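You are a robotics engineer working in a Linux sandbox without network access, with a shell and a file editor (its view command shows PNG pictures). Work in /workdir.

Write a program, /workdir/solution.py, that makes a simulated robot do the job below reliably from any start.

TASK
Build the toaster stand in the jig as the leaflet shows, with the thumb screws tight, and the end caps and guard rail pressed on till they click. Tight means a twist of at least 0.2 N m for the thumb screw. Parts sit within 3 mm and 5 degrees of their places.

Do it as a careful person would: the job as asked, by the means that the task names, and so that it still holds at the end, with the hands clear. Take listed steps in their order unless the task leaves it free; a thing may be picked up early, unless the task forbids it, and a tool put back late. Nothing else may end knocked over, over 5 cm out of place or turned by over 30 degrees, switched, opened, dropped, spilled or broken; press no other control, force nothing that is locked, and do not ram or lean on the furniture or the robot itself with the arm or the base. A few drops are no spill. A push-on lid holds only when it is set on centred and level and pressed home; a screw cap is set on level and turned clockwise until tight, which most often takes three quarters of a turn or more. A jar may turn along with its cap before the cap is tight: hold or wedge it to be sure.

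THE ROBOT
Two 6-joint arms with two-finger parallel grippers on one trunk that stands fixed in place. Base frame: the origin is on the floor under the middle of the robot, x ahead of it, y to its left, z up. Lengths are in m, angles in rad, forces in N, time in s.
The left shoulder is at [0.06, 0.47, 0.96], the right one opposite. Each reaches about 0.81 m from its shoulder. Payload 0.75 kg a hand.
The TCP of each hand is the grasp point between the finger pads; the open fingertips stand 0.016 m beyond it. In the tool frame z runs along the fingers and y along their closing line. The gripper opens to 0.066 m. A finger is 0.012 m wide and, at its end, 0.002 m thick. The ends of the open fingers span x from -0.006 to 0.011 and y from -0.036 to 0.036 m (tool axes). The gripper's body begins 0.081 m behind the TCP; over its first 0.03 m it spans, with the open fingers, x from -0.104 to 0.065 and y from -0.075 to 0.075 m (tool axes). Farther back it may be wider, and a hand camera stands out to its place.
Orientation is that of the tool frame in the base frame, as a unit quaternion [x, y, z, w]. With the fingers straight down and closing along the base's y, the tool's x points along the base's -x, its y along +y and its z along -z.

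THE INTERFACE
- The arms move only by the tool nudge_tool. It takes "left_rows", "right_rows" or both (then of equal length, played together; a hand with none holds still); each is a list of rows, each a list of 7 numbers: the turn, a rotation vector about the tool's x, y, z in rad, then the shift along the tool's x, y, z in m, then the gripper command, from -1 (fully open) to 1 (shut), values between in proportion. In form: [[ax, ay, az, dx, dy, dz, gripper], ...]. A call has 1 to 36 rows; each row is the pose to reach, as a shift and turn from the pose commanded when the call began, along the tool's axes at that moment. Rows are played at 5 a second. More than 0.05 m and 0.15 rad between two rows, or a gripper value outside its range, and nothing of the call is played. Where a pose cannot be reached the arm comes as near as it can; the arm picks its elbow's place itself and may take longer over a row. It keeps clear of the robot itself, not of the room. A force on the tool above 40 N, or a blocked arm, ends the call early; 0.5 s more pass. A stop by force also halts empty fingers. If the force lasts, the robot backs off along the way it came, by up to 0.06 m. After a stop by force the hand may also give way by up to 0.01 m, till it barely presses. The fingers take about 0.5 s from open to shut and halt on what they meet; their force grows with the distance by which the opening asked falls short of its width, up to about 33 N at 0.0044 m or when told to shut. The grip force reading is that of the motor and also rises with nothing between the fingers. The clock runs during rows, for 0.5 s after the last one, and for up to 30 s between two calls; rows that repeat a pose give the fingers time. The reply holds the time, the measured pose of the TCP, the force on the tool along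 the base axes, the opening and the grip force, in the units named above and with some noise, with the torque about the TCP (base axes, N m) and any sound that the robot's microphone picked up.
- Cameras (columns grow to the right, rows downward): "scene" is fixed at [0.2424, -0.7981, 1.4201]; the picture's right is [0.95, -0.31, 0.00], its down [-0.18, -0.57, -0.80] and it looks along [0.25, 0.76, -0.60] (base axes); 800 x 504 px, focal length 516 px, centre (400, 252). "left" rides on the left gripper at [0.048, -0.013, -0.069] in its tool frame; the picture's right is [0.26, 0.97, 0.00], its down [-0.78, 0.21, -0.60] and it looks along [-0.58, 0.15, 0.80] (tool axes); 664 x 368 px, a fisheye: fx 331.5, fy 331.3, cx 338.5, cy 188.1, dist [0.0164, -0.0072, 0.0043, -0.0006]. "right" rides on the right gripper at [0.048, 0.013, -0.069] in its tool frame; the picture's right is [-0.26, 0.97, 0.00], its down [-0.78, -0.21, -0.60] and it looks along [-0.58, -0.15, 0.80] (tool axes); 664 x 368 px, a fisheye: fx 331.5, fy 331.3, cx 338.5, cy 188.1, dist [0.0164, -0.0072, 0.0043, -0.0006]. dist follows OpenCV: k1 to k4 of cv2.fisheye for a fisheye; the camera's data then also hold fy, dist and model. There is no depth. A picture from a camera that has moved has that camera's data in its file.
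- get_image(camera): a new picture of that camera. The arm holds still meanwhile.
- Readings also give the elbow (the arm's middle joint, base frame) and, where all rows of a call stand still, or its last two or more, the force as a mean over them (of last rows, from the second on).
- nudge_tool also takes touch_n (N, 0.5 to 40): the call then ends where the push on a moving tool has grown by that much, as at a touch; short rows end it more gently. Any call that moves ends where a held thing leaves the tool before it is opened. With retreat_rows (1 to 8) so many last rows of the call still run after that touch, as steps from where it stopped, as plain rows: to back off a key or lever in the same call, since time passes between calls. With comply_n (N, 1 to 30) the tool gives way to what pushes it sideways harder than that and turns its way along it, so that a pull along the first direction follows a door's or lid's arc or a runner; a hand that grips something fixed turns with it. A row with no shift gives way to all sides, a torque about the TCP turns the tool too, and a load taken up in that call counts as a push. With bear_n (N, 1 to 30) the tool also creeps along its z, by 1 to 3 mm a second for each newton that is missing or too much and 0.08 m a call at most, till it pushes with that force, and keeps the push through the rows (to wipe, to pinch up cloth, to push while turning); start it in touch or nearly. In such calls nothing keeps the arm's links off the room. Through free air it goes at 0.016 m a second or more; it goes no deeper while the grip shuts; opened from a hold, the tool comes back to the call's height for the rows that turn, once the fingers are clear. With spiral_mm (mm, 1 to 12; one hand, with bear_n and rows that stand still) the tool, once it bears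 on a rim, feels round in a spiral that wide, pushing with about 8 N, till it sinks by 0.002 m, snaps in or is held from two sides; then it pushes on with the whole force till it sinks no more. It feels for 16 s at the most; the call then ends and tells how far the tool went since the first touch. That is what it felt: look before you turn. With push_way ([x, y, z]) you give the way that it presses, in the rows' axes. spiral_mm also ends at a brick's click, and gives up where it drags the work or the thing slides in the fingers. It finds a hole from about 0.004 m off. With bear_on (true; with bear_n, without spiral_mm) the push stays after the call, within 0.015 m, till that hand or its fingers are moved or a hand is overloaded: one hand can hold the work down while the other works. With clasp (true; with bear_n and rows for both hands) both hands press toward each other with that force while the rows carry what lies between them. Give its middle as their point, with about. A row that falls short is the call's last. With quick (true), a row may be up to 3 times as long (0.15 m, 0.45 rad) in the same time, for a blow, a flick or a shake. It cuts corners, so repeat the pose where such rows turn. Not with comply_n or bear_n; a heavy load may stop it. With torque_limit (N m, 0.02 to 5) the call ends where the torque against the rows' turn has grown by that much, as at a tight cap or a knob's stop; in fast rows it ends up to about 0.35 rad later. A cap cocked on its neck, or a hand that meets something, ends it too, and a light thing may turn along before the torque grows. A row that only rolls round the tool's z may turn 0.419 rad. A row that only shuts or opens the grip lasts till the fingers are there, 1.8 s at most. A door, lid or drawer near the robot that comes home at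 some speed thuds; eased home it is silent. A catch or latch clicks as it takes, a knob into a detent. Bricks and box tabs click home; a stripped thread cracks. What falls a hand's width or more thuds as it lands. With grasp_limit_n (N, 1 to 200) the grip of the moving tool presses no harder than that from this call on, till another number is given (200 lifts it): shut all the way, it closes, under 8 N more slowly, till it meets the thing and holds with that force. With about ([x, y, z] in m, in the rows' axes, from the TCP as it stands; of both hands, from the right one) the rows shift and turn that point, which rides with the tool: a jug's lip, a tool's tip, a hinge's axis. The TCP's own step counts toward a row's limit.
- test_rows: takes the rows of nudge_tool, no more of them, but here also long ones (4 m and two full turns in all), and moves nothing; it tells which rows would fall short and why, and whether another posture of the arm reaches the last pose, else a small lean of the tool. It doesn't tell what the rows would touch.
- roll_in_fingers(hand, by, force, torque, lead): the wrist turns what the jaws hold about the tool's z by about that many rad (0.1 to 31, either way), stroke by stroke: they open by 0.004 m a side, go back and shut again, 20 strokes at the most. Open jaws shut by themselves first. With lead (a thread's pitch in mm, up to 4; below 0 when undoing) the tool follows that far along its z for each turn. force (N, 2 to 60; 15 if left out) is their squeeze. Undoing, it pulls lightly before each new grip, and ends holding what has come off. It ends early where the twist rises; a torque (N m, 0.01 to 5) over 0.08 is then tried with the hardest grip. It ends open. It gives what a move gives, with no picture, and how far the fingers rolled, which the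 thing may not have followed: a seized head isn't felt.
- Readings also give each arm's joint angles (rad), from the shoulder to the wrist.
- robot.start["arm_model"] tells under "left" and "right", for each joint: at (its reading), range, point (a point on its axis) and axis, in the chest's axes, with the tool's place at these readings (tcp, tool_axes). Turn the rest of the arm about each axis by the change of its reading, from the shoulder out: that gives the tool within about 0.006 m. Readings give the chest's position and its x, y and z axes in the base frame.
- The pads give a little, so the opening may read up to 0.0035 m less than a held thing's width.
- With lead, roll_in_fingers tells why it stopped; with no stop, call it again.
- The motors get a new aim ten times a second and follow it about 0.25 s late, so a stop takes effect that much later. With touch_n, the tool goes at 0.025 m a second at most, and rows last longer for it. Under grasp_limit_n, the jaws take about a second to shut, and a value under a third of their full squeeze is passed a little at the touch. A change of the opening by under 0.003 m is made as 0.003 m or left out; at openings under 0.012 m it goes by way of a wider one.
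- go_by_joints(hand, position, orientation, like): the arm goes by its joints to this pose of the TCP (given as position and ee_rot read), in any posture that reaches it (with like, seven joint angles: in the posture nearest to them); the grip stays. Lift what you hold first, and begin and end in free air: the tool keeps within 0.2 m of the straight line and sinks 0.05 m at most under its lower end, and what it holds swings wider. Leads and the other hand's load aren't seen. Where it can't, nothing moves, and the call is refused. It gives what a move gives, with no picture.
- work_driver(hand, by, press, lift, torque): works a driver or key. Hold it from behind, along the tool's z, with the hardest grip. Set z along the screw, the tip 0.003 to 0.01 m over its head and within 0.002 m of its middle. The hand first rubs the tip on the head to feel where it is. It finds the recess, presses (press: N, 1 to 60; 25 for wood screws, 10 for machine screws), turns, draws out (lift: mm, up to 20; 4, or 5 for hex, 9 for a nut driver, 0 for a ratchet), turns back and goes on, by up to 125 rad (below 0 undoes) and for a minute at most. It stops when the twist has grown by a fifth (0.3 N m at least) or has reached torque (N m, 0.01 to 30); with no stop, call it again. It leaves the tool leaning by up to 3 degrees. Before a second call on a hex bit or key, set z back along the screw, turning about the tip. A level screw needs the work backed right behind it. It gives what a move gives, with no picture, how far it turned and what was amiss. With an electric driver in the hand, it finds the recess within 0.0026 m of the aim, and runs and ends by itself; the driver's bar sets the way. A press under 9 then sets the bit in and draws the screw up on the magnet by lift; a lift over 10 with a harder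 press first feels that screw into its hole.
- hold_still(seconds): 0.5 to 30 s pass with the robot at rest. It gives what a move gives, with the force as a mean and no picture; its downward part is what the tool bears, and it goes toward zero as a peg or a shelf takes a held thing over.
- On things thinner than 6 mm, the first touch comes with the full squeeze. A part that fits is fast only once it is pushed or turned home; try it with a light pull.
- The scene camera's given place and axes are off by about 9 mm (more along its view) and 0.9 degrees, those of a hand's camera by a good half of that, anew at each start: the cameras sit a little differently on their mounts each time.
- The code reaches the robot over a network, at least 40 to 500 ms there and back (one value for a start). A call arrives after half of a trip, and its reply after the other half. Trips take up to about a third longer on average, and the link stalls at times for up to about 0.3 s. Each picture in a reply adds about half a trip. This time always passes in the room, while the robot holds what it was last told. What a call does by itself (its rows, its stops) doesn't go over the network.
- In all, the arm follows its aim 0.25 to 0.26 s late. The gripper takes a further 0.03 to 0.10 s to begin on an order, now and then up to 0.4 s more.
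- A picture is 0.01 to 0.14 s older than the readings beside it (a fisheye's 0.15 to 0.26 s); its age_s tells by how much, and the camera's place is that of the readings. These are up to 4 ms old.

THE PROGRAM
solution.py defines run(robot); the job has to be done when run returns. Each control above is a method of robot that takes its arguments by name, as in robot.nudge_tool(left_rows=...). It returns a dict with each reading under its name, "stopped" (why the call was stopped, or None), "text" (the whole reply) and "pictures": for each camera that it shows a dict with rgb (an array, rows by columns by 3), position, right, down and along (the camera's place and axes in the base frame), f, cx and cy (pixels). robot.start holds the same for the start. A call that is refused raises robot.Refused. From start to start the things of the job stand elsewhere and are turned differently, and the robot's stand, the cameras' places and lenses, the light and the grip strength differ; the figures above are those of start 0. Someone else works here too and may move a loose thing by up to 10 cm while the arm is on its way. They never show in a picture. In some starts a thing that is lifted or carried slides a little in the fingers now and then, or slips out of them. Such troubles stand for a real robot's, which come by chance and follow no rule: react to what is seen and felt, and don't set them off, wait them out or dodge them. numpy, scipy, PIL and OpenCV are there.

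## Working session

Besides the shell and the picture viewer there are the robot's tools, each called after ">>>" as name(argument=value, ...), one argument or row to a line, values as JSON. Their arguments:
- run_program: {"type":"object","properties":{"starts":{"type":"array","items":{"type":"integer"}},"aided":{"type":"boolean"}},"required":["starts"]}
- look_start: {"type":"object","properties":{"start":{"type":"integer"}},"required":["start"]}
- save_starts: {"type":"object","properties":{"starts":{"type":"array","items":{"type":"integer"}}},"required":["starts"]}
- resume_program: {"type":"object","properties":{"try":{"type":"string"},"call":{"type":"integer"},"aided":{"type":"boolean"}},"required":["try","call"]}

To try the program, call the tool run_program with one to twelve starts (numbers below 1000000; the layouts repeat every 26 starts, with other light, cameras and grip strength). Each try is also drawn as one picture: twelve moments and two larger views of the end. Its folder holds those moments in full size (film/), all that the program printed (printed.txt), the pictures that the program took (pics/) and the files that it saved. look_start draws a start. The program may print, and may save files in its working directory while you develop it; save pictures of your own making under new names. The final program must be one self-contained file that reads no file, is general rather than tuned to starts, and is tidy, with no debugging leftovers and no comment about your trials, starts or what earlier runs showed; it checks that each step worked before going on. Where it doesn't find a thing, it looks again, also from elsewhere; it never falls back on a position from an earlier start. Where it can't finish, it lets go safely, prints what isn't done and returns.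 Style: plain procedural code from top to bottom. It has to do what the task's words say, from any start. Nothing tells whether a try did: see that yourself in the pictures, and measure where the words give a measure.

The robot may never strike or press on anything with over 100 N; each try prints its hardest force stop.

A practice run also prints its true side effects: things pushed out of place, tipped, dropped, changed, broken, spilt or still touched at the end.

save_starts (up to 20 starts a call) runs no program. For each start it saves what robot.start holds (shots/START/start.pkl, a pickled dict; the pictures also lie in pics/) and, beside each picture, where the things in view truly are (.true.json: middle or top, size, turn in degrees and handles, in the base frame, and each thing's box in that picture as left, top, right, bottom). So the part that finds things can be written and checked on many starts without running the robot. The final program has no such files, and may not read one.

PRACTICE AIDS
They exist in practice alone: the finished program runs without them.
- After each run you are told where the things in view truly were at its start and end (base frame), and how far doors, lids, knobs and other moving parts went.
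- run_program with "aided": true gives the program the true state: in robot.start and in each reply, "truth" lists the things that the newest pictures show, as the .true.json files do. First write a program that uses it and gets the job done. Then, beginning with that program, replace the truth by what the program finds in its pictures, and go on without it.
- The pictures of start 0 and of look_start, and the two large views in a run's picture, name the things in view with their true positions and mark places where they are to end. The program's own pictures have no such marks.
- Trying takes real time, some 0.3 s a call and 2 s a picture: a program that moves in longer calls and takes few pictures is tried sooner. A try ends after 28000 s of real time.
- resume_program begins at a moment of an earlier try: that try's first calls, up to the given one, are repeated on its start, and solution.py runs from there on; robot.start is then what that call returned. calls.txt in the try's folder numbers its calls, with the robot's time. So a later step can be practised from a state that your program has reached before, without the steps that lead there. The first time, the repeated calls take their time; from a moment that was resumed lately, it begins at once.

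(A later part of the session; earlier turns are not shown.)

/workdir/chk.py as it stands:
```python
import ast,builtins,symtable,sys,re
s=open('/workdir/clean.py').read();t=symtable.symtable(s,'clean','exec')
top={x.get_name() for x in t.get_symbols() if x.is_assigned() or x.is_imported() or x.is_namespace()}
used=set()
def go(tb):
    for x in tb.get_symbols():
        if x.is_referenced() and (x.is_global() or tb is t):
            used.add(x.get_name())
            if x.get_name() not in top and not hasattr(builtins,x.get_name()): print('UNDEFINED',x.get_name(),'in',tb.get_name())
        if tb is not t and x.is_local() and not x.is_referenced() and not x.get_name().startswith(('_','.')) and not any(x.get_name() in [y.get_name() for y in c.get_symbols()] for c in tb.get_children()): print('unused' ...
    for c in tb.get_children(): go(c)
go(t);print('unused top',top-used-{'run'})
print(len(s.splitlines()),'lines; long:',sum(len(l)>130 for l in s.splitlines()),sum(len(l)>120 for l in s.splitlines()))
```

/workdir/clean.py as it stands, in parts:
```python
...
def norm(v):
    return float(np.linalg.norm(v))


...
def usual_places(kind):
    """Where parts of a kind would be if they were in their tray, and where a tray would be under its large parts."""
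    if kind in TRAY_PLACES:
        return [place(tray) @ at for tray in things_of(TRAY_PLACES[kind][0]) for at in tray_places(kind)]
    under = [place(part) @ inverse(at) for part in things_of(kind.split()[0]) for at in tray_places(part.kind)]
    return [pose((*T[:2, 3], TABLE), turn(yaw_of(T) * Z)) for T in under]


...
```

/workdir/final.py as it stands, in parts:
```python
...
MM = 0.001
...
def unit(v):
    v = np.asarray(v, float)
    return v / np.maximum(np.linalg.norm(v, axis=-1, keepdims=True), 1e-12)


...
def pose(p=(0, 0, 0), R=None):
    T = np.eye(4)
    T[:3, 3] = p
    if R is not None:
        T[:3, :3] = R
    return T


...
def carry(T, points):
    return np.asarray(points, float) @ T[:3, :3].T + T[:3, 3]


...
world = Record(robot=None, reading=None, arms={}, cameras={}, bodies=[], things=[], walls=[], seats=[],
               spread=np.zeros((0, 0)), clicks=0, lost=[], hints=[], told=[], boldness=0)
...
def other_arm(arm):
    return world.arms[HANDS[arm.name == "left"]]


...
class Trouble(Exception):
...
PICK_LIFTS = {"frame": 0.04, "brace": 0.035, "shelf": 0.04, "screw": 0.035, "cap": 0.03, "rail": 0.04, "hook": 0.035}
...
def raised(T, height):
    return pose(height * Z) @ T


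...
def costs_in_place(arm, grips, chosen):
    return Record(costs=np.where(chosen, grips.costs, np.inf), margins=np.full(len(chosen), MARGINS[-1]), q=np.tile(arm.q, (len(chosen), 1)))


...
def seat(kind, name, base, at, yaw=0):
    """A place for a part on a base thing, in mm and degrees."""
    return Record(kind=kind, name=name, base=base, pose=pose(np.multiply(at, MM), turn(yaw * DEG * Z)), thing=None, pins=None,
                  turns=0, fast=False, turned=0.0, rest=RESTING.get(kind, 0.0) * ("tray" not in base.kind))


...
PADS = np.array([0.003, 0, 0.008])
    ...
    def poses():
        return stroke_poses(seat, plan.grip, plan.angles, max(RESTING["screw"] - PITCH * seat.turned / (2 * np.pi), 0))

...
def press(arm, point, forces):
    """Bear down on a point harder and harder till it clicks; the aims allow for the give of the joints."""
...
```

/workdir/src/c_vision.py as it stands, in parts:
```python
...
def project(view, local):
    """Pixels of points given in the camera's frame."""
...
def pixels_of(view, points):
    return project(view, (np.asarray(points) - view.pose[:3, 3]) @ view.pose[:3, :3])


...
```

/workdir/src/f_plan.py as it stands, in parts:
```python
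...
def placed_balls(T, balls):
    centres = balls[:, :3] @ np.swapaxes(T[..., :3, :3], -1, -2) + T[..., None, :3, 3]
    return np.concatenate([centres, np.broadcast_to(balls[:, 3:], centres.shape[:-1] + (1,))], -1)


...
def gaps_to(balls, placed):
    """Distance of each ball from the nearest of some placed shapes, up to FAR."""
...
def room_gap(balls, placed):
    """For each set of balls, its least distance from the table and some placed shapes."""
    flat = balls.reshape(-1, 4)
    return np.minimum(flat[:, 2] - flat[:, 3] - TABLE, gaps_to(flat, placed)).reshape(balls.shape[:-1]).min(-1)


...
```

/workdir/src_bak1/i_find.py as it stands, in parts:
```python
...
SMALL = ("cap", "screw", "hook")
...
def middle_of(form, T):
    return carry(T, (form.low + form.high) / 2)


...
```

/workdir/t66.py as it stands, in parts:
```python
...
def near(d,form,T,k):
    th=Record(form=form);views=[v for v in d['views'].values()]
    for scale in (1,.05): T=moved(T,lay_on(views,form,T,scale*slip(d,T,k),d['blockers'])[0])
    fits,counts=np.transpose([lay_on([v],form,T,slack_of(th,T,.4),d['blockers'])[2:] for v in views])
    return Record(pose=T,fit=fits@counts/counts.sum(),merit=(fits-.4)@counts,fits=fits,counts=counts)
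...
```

```bash
cd /workdir && grep -n '.\{131,\}' src/*.py | grep -v '#D' | awk -F: '{printf "%s:%s: ", $1,$2; $1="";$2=""; print length($0)}' | tr '\n' ' '; python chk.py | grep '^unused'; cat build.py mkfull.sh; grep -n '.\{131,\}' src/*.py | grep -v '#D'
```

```text
src/e_world.py:285: 138 src/e_world.py:298: 143 src/f_plan.py:153: 154 src/g_move.py:93: 134 src/i_find.py:244: 141 src/i_find.py:309: 157 src/j_grasp.py:23: 133 src/j_grasp.py:46: 137 src/j_grasp.py:49: 144 src/j_grasp.py:207: 133 src/j_grasp.py:211: 139 src/j_grasp.py:280: 136 src/j_grasp.py:281: 140 src/j_grasp.py:289: 133 src/j_grasp.py:297: 136 src/j_grasp.py:320: 133 src/j_grasp.py:333: 143 src/k_seats.py:46: 133 src/k_seats.py:88: 135 src/l_hands.py:75: 136 src/l_hands.py:114: 134 src/l_hands.py:232: 135 src/l_hands.py:240: 143 src/l_hands.py:244: 138 src/l_hands.py:255: 138 src/l_hands.py:437: 142 src/m_fasten.py:35: 133 src/z_job.py:84: 138 src/z_job.py:108: 145 src/z_job.py:121: 143 src/z_job.py:218: 133 unused x in oblong
unused y in oblong
unused half_x in oblong
unused half_y in oblong
unused z in oblong
unused normal in mark
unused sides in shape
unused radius in wire
unused tone in wire
unused side in finger_pieces
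unused side in finger_lines
unused blur in packed
unused hulls in outline
unused kind in things_of
unused skip in thing_hulls
unused spacing in outlines
unused pieces in outlines
unused things in fit_of_all
unused root in sights_of
unused group in sights_of
unused spacing in sights_of
unused pieces in sights_of
unused skip in obstacles
unused at in paced
unused speed in glide
unused pieces in best_views
unused yaw in tray_places
unused fan in pinches_of
unused half in pinches_of
unused ring in pinches_of
unused tilts in pinches_of
unused T in tipping
unused lift in room_cost
unused poses in gap
unused openings in gap
unused flat in hands_apart
unused grids in floor_spots
unused others in stations_for
unused thing in stops_on_the_way
unused grips in stops_on_the_way
unused ends in stops_on_the_way
unused poses in stops_on_the_way
unused carrying in plan_move
unused handing in plan_move
unused chosen in plan_move
unused anyhow in plan_move
unused kind in mounted
unused names in seats_for
unused cost in ways_into
unused seats in lodgings_for
unused others in lodgings_for
unused rates in doubt_between
unused pads in see_snapped
unused radius in wiggle
unused twist in wiggle
unused step in wiggle
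unused before in way_out
unused steps in way_out
unused T in misfit
unused seat in stroke_poses
unused grip in stroke_poses
unused height in stroke_poses
unused axis in start_thread
unused grip in twist_borne
unused tilts in press_on_top
unused seats in next_move
unused shunned in next_move
unused top {'finger_lines', 'finger_pieces', 'pixels_of'}
import glob,sys
s=''.join(open(f).read() for f in sorted(glob.glob('/workdir/src/[a-z]_*.py')))
open('/workdir/final.py','w').write(s)
open('/workdir/clean.py','w').write(''.join(l for l in s.splitlines(True) if not l.rstrip().endswith('#D')))
#!/bin/sh
# self-contained dev build (logs + checkpoints) as solution.py
cd /workdir; python build.py; cat final.py devx.py > solution.py
printf '\njob=run\ndef run(robot):\n    Rec.limit=%s;watchdog(Rec.limit+900)\n    try: job(Rec(robot))\n    except TimeoutError as e: print(e)\n' ${1:-5400} >> solution.py
src/e_world.py:285:    return [(view, outline(view, thing.form, place(thing), pieces, view.hulls, spacing), step_at(root.pose[:3, 3], place(thing)[:3, 3]))
src/e_world.py:298:        options.append((sum(map_score(view, line, line.pixels[None], 2)[0] - 0.15 * len(line.index) for view, line, _ in sights), root.pose))
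src/f_plan.py:153:        turns[:, :2] = 0.3 * turns[:, :2] + np.cross(np.einsum("nij,nj->ni", poses[:, :3, :3], unit((1 - share) * ends[0] + share * ends[1])), Z)[:, :2]
src/g_move.py:93:        world.clicks += any(line.startswith("heard") and ("snap" in line or "click" in line) for line in reply["text"].splitlines())
src/i_find.py:244:                     for some in ([T for T, _ in suggested], usual_places(kind) + [lost.pose for lost in world.lost if lost.kind == kind]))
src/i_find.py:309:            if corners[:, 2].min() > 5 * MM and (abs(corners.mean(0) - middle_of(tray.form, np.eye(4))) < np.ptp(tray.form.corners, axis=0) / 2)[:2].all():
src/j_grasp.py:23:        return [pinches((-POST_X, y * FRAME_Y, z), axis, -Z, 28, fan, [6, 10]) for y in SIDES for z in (32, 39) for axis in (X, Y)]
src/j_grasp.py:46:        corners = [pinches((0, 0, z), turn(Z * a * DEG) @ X, -Z, 30.4, range(-85, 86, 5), [7, 11], 0.8 + 0.05 * (z + abs(a % 90 - 45)))
src/j_grasp.py:49:    head = [pinches((-5, 0, z), axis, -Z, width, ring, [9, 11, 13], 0.15 * (z - 7)) for axis, width in ((X, 19.2), (Y, 13.8)) for z in (7, 9)]
src/j_grasp.py:207:    top, balls = np.append(middle[:2], carry(T, thing.form.corners)[:, 2].max()), placed_balls(raised(T, 2 * MM), thing.form.balls)
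src/j_grasp.py:211:    merits = gaps_to(probes.reshape(-1, 4), placed).reshape(len(shifts), -1).mean(1) + 2 * np.minimum(room_gap(moving, placed), 0).sum(1)
src/j_grasp.py:280:                return Record(way="hand over", cost=total[h, i, k] + (3 if thing.kind in SMALL else 1.5), to=Record(pose=poses[h, 0]),
src/j_grasp.py:281:                              first=grip_of(giver, grips, a[i], start.margins[a[i]]), last=grip_of(taker, grips, b[k], end.margins[b[k]]))
src/j_grasp.py:289:    return [spot for floor in floors for spot in carry(place(floor), np.multiply(list(itertools.product(*grids[floor.kind])), MM))]
src/j_grasp.py:297:    above, beside = (room_gap(placed_balls(raised(poses, height), thing.form.balls), obstacles([thing])) for height in (0.012, 0.004))
src/j_grasp.py:320:    onward = np.min([(costs_at(arm, thing, grips, poses, 0.03, some_of(ends[arm.name].costs, 25))[0] + ends[arm.name].costs).min(1)
src/j_grasp.py:333:    return Record(costs=np.where(chosen, grips.costs, np.inf), margins=np.full(len(chosen), MARGINS[-1]), q=np.tile(arm.q, (len(chosen), 1)))
src/k_seats.py:46:        seats = [seat(kind, f"{name} cross brace", jig, (x, 0, 68.5), 90) for name, x in zip(("back", "middle", "front"), BRACE_X)]
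src/k_seats.py:88:    return ways_into([each for each in places if gaps_to(placed_balls(goal_of(each), thing.form.balls), others).min() > 5 * MM], 0.5)
src/l_hands.py:75:    holes = [np.array([lay_on([view], BRACE_HOLES, T, size_of(0.1, 0.7), thing_hulls(thing))[2:] for view in views]) for T in options]
src/l_hands.py:114:        if near.fit > 0.58 or near.count < 12 if best is near else best.fit > np.clip(near.fit + 0.2, 0.5, 0.62) and len(views) > 1:
src/l_hands.py:232:    poses = [moved(start, share * step + size * np.array([0, 0, twist * np.sin(0.6 * a), radius * np.cos(a), radius * np.sin(a), 0]))
src/l_hands.py:240:    ways = [Z, unit(0.1 * Z - arm.pose[:3, 2])] + [unit((np.cos(a), np.sin(a), rise)) for rise in (2, 0.8) for a in np.arange(8) * np.pi / 4]
src/l_hands.py:244:    rubbing = [np.maximum(np.minimum(before, 2 * MM) - room_gap((balls + np.append(way, 0) * steps[:, None, None])[:, :, None], placed),
src/l_hands.py:255:    risen = lying if lying.fit > 0.72 else fit_near(tray, views, raised(T, 0.8 * height), M @ size_of(250 * height, 300 * height) @ M.T)
src/l_hands.py:437:    start, end = costs_in_place(arm, grips, np.arange(len(grips.costs)) == 0), costs_in_place(other_arm(arm), grips, grips.widths < 16 * MM)
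src/m_fasten.py:35:                merit = (last - first) / (1 + costs[first:last + 1].max()) / (4 + 1.2 * np.maximum(swings[first:last], 0.15).sum())
src/z_job.py:84:            world.walls = walls + [(shape([box(0, 0, 220, 220, -20, 1000 * np.ptp(FORMS[kind].corners[:, 2]), "plain")]), pose(target))]
src/z_job.py:108:    steps = itertools.product((-0.26, -0.14, 0.04, 0.22), np.arange(-3, 4) * 0.16) if kind in SMALL else [(-0.05, y) for y in (-0.35, 0, 0.35)]
src/z_job.py:121:    clicked = for_good and seat.kind in ("cap", "rail") and (world.clicks > clicks or press(arm, carry(arm.pose, PADS), (8, 14, 20, 26, 32)))
src/z_job.py:218:                    note_seated(thing, goal.seat, min(ways_into([goal.seat]), key=lambda way: norm(way.pose - place(thing))).turns)
```

```bash
cd /workdir && cat > wrap.py <<'EOF'
"""wrap over-long lines of src/*.py inside brackets; the AST must stay the same"""
import ast,glob,io,tokenize,re
LIM=130
def wrap_line(text,n):
    lines=text.split('\n');toks=list(tokenize.generate_tokens(io.StringIO(text).readline));stack=[];opts=[]
    for i,t in enumerate(toks):
        if t.start[0]==n+1 and stack and t.start[1]<LIM-2 and toks[i-1].end[0]==n+1:
            if toks[i-1].string==',' or t.string in('for','if','and','or','+','else'):
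                ind=stack[-1]
                if ind+len(lines[n])-t.start[1]<=LIM and ind<t.start[1]-12:
                    opts.append((len(stack)*30-(12 if t.string in('for','if') else 0)+0.1*abs(t.start[1]-100),t.start[1],ind))
        if t.type==tokenize.OP and t.string in '([{': stack.append(t.end[1])
        if t.type==tokenize.OP and t.string in ')]}': stack.pop()
    if not opts: return None
    _,c,ind=min(opts);l=lines[n];lines[n:n+1]=[l[:c].rstrip(),' '*ind+l[c:]]
    return '\n'.join(lines)
for f in sorted(glob.glob('src/*.py')):
    text=open(f).read();ref=ast.dump(ast.parse(text));n=0
    while n<len(text.split('\n')):
        l=text.split('\n')[n]
        if len(l)>LIM and not l.endswith('#D'):
            new=wrap_line(text,n)
            if new: text=new
            else: print('cannot',f,n+1)
        n+=1
    assert ast.dump(ast.parse(text))==ref;open(f,'w').write(text)
EOF
python wrap.py; diff -r src_bak13 src | grep '^>' | cut -c1-140; grep -n -A4 'def pixels_of' src/*.py; grep -n 'pixels_of\|finger_lines\|finger_pieces' src/*.py devx.py | cut -c1-150
```

```text
cannot src/i_find.py 310
cannot src/l_hands.py 248
>     return [(view, outline(view, thing.form, place(thing), pieces, view.hulls, spacing),
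>              step_at(root.pose[:3, 3], place(thing)[:3, 3]))
>         options.append((sum(map_score(view, line, line.pixels[None], 2)[0] - 0.15 * len(line.index)
>                             for view, line, _ in sights), root.pose))
>         turns[:, :2] = 0.3 * turns[:, :2] + np.cross(np.einsum("nij,nj->ni", poses[:, :3, :3],
>                                                                unit((1 - share) * ends[0] + share * ends[1])), Z)[:, :2]
>         world.clicks += any(line.startswith("heard") and ("snap" in line or "click" in line)
>                             for line in reply["text"].splitlines())
>                      for some in ([T for T, _ in suggested], usual_places(kind)
>                                   + [lost.pose for lost in world.lost if lost.kind == kind]))
>         return [pinches((-POST_X, y * FRAME_Y, z), axis, -Z, 28, fan, [6, 10]) for y in SIDES
>                 for z in (32, 39) for axis in (X, Y)]
>         corners = [pinches((0, 0, z), turn(Z * a * DEG) @ X, -Z, 30.4, range(-85, 86, 5), [7, 11],
>                            0.8 + 0.05 * (z + abs(a % 90 - 45)))
>     head = [pinches((-5, 0, z), axis, -Z, width, ring, [9, 11, 13], 0.15 * (z - 7))
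>             for axis, width in ((X, 19.2), (Y, 13.8)) for z in (7, 9)]
>     top, balls = np.append(middle[:2], carry(T, thing.form.corners)[:, 2].max()), placed_balls(raised(T, 2 * MM),
>                                                                                                thing.form.balls)
>     merits = gaps_to(probes.reshape(-1, 4), placed).reshape(len(shifts),
>                                                             -1).mean(1) + 2 * np.minimum(room_gap(moving, placed), 0).sum(1)
>                 return Record(way="hand over", cost=total[h, i, k] + (3 if thing.kind in SMALL else 1.5),
>                               to=Record(pose=poses[h, 0]),
>                               first=grip_of(giver, grips, a[i], start.margins[a[i]]),
>                               last=grip_of(taker, grips, b[k], end.margins[b[k]]))
>     return [spot for floor in floors
>             for spot in carry(place(floor), np.multiply(list(itertools.product(*grids[floor.kind])), MM))]
>     above, beside = (room_gap(placed_balls(raised(poses, height), thing.form.balls), obstacles([thing]))
>                      for height in (0.012, 0.004))
>     onward = np.min([(costs_at(arm, thing, grips, poses, 0.03, some_of(ends[arm.name].costs, 25))[0]
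>                       + ends[arm.name].costs).min(1)
>     return Record(costs=np.where(chosen, grips.costs, np.inf), margins=np.full(len(chosen), MARGINS[-1]),
>                   q=np.tile(arm.q, (len(chosen), 1)))
>         seats = [seat(kind, f"{name} cross brace", jig, (x, 0, 68.5), 90)
>                  for name, x in zip(("back", "middle", "front"), BRACE_X)]
>     return ways_into([each for each in places
>                       if gaps_to(placed_balls(goal_of(each), thing.form.balls), others).min() > 5 * MM], 0.5)
>     holes = [np.array([lay_on([view], BRACE_HOLES, T, size_of(0.1, 0.7), thing_hulls(thing))[2:] for view in views])
>              for T in options]
>         if near.fit > 0.58 or near.count < 12 if best is near else best.fit > np.clip(near.fit + 0.2,
>                                                                                       0.5, 0.62) and len(views) > 1:
>     poses = [moved(start, share * step
>                    + size * np.array([0, 0, twist * np.sin(0.6 * a), radius * np.cos(a), radius * np.sin(a), 0]))
>     ways = [Z, unit(0.1 * Z - arm.pose[:3, 2])] + [unit((np.cos(a), np.sin(a), rise)) for rise in (2, 0.8)
>                                                    for a in np.arange(8) * np.pi / 4]
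>     risen = lying if lying.fit > 0.72 else fit_near(tray, views, raised(T, 0.8 * height),
>                                                     M @ size_of(250 * height, 300 * height) @ M.T)
>     start, end = costs_in_place(arm, grips, np.arange(len(grips.costs)) == 0), costs_in_place(other_arm(arm),
>                                                                                               grips, grips.widths < 16 * MM)
>         on_thread = thing.kind == "screw" and seat.rest and height == lowest
>         for radius, slack in ((2.5 * MM, 0.6 * MM), (4.5 * MM, 1.6 * MM), (None, 3 * MM)):
>             if height_over(thing, goal) < max(height, seat.rest) + (slack if on_thread else 3.5 * MM):
>                 merit = (last - first) / (1 + costs[first:last + 1].max()) / (4 + 1.2 * np.maximum(swings[first:last],
>                                                                                                    0.15).sum())
>             world.walls = walls + [(shape([box(0, 0, 220, 220, -20, 1000 * np.ptp(FORMS[kind].corners[:, 2]), "plain")]),
>                                     pose(target))]
>     steps = itertools.product((-0.26, -0.14, 0.04, 0.22),
>                               np.arange(-3, 4) * 0.16) if kind in SMALL else [(-0.05, y) for y in (-0.35, 0, 0.35)]
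>     clicked = for_good and seat.kind in ("cap", "rail") and (world.clicks > clicks
>                                                              or press(arm, carry(arm.pose, PADS), (8, 14, 20, 26, 32)))
>                     note_seated(thing, goal.seat,
>                                 min(ways_into([goal.seat]), key=lambda way: norm(way.pose - place(thing))).turns)
src/c_vision.py:21:def pixels_of(view, points):
src/c_vision.py-22-    return project(view, (np.asarray(points) - view.pose[:3, 3]) @ view.pose[:3, :3])
src/c_vision.py-23-
src/c_vision.py-24-
src/c_vision.py-25-def rays_of(view, pixels):
src/b_forms.py:97:def finger_pieces(side):
src/b_forms.py:105:def finger_lines(side):
src/b_forms.py:135:FINGER_HULLS = {side: shape(finger_pieces(side)) for side in SIDES}
src/b_forms.py:136:FINGER_LINES = {side: shape(finger_lines(side), 0.5) for side in SIDES}
src/c_vision.py:21:def pixels_of(view, points):
devx.py:66:                    u=pixels_of(view,b[:3]);d=b[:3]-view.pose[:3,3]
```

```bash
cd /workdir && cat > /tmp/e.py <<'EOF'
import re
def rx(f,pat,new):
    p=f'src/{f}.py';s=open(p).read()
    r=r'\s+'.join(re.escape(w) for w in pat.split())
    m=re.findall(r,s);assert len(m)==1,(f,pat,len(m))
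    open(p,'w').write(re.sub(r,lambda _:new,s))
rx('f_plan','turns[:, :2] = 0.3 * turns[:, :2] + np.cross(np.einsum("nij,nj->ni", poses[:, :3, :3], unit((1 - share) * ends[0] + share * ends[1])), Z)[:, :2]',
 'upward = np.einsum("nij,nj->ni", poses[:, :3, :3], unit((1 - share) * ends[0] + share * ends[1]))\n        turns[:, :2] = 0.3 * turns[:, :2] + np.cross(upward, Z)[:, :2]')
rx('j_grasp','top, balls = np.append(middle[:2], carry(T, thing.form.corners)[:, 2].max()), placed_balls(raised(T, 2 * MM), thing.form.balls)',
 'top = np.append(middle[:2], carry(T, thing.form.corners)[:, 2].max())\n    balls = placed_balls(raised(T, 2 * MM), thing.form.balls)')
rx('j_grasp','merits = gaps_to(probes.reshape(-1, 4), placed).reshape(len(shifts), -1).mean(1) + 2 * np.minimum(room_gap(moving, placed), 0).sum(1)',
 'merits = gaps_to(probes.reshape(-1, 4), placed).reshape(len(shifts), -1).mean(1)\n    merits += 2 * np.minimum(room_gap(moving, placed), 0).sum(1)')
rx('l_hands','if near.fit > 0.58 or near.count < 12 if best is near else best.fit > np.clip(near.fit + 0.2, 0.5, 0.62) and len(views) > 1:',
 'swung = best.fit > np.clip(near.fit + 0.2, 0.5, 0.62) and len(views) > 1\n        if (near.fit > 0.58 or near.count < 12) if best is near else swung:')
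rx('l_hands','ways = [Z, unit(0.1 * Z - arm.pose[:3, 2])] + [unit((np.cos(a), np.sin(a), rise)) for rise in (2, 0.8) for a in np.arange(8) * np.pi / 4]',
 'ways = [Z, unit(0.1 * Z - arm.pose[:3, 2])]\n    ways += [unit((np.cos(a), np.sin(a), rise)) for rise in (2, 0.8) for a in np.arange(8) * np.pi / 4]')
rx('l_hands','start, end = costs_in_place(arm, grips, np.arange(len(grips.costs)) == 0), costs_in_place(other_arm(arm), grips, grips.widths < 16 * MM)',
 'start = costs_in_place(arm, grips, np.arange(len(grips.costs)) == 0)\n    end = costs_in_place(other_arm(arm), grips, grips.widths < 16 * MM)')
rx('l_hands','''steps = np.linspace(0.15, 1, 7) * PICK_LIFTS[thing.kind] rubbing = [np.maximum(np.minimum(before, 2 * MM) - room_gap((balls + np.append(way, 0) * steps[:, None, None])[:, :, None], placed), 0).max(1).sum() + 0.01 * (1 - way[2]) for way in ways]''',
 '''steps = np.linspace(0.15, 1, 7)[:, None, None] * PICK_LIFTS[thing.kind]
    rubbing = [np.maximum(np.minimum(before, 2 * MM) - room_gap((balls + np.append(way, 0) * steps)[:, :, None], placed), 0)
               .max(1).sum() + 0.01 * (1 - way[2]) for way in ways]''')
rx('m_fasten','merit = (last - first) / (1 + costs[first:last + 1].max()) / (4 + 1.2 * np.maximum(swings[first:last], 0.15).sum())',
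 'duration = 4 + 1.2 * np.maximum(swings[first:last], 0.15).sum()\n                merit = (last - first) / (1 + costs[first:last + 1].max()) / duration')
rx('z_job','steps = itertools.product((-0.26, -0.14, 0.04, 0.22), np.arange(-3, 4) * 0.16) if kind in SMALL else [(-0.05, y) for y in (-0.35, 0, 0.35)]',
 'steps = itertools.product(*(((-0.26, -0.14, 0.04, 0.22), np.arange(-3, 4) * 0.16) if kind in SMALL\n                                else ((-0.05,), (-0.35, 0, 0.35))))')
rx('z_job','clicked = for_good and seat.kind in ("cap", "rail") and (world.clicks > clicks or press(arm, carry(arm.pose, PADS), (8, 14, 20, 26, 32)))',
 'push_fit = for_good and seat.kind in ("cap", "rail")\n    clicked = push_fit and (world.clicks > clicks or press(arm, carry(arm.pose, PADS), (8, 14, 20, 26, 32)))')
rx('i_find','if corners[:, 2].min() > 5 * MM and (abs(corners.mean(0) - middle_of(tray.form, np.eye(4))) < np.ptp(tray.form.corners, axis=0) / 2)[:2].all():',
 'within = abs(corners.mean(0) - middle_of(tray.form, np.eye(4))) < np.ptp(tray.form.corners, axis=0) / 2\n            if corners[:, 2].min() > 5 * MM and within[:2].all():')
p='src/c_vision.py';s=open(p).read()
a='''def pixels_of(view, points):
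    return project(view, (np.asarray(points) - view.pose[:3, 3]) @ view.pose[:3, :3])


'''
assert a in s
open(p,'w').write(s.replace(a,''.join(l+'  #D\n' for l in a.split('\n')[:-1])))
EOF
python /tmp/e.py; sed -n 148,157p src/f_plan.py; sed -n 238,248p src/i_find.py; sed -n 304,315p src/i_find.py; ./mkfull.sh 6000; python chk.py | grep -v '^unused '; sed -n 17,26p src/c_vision.py
```

```text
    size = np.linspace(0.5, 1, count)[:, None] * np.maximum(RANDOM.uniform(-0.3, 1, (count, 5)), 0)
    poses[:, :3, 3] += 0.15 * size[:, :1] * RANDOM.normal(size=(count, 3)) * (1, 1, 0.5) + size[:, 1:3] @ [-0.3 * X, 0.4 * Z]
    turns = RANDOM.normal(size=(count, 3)) * (size[:, 3:] @ [(0.6, 0.6, 0), 1.3 * Z])
    if load_of(arm) > HEAVY:
        ends = true_links(arm, np.array([arm.q, goal])).tool[:, 2, :3]
        upward = np.einsum("nij,nj->ni", poses[:, :3, :3], unit((1 - share) * ends[0] + share * ends[1]))
        turns[:, :2] = 0.3 * turns[:, :2] + np.cross(upward, Z)[:, :2]
    for part in ((1, 1, 0), Z):
        poses[:, :3, :3] = Rotation.from_rotvec(turns * part).as_matrix() @ poses[:, :3, :3]
    return np.clip(readings_for(arm, poses @ inverse(load)), LOW + 0.1, HIGH - 0.1)
    """The thing that the field suggests most, laid on the pictures' edges; None if it suggests nothing."""
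    suggested = [(T, score) for T, score in proposals(kind, field)[:80] if score > 0.08 and overlap(kind, T) < 0.3]
    if not suggested:
        return None
    head = FORMS[kind].middles[0] if kind in SMALL else FORMS[kind].points.mean(0)
    poses, likely = ([T for T in some if norm(carry(T, head) - carry(suggested[0][0], head)) < 0.016]
                     for some in ([T for T, _ in suggested], usual_places(kind)
                                  + [lost.pose for lost in world.lost if lost.kind == kind]))
    found = best_pose(kind, views, poses[:40 if kind in SMALL else 6], {"hook": 4, "screw": 3}.get(kind, 1), likely)
    if not judged(kind, found, field).good:
        blank(field, FORMS[kind], suggested[0][0])

def note_bearers():
    """Parts that stand in a tray go along with it."""
    for thing, tray in itertools.product(world.things, world.things):
        if thing.parent is None and thing.kind in TRAY_PLACES and "tray" in tray.kind:
            corners = carry(inverse(tray.pose) @ thing.pose, thing.form.corners)
            within = abs(corners.mean(0) - middle_of(tray.form, np.eye(4))) < np.ptp(tray.form.corners, axis=0) / 2
            if corners[:, 2].min() > 5 * MM and within[:2].all():
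                attach(thing, tray)


def search_in(kinds, views, low, high, pitch):
3573 lines; long: 0 77
        flat = local[..., :2] * (angle / r * (1 + a2 * (k[0] + a2 * (k[1] + a2 * (k[2] + a2 * k[3])))))
    return flat * view.focal.astype(flat.dtype) + view.centre.astype(flat.dtype)


def pixels_of(view, points):  #D
    return project(view, (np.asarray(points) - view.pose[:3, 3]) @ view.pose[:3, :3])  #D
  #D
  #D
def rays_of(view, pixels):
    flat = (np.atleast_2d(pixels).astype(float) - view.centre) / view.focal
```

```bash
cd /workdir && cat > /tmp/e2.py <<'EOF'
exec(open('/tmp/e.py').read().split("rx('f_plan'")[0])
rx('i_find','''poses, likely = ([T for T in some if norm(carry(T, head) - carry(suggested[0][0], head)) < 0.016] for some in ([T for T, _ in suggested], usual_places(kind) + [lost.pose for lost in world.lost if lost.kind == kind]))''',
'''expected = usual_places(kind) + [lost.pose for lost in world.lost if lost.kind == kind]
    poses, likely = ([T for T in some if norm(carry(T, head) - carry(suggested[0][0], head)) < 0.016]
                     for some in ([T for T, _ in suggested], expected))''')
EOF
python /tmp/e2.py; ./mkfull.sh 6000; python chk.py | grep -v '^unused '; python -c "
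import ast;ast.parse(open('clean.py').read());ast.parse(open('solution.py').read())"
```

```text
3573 lines; long: 0 77
```

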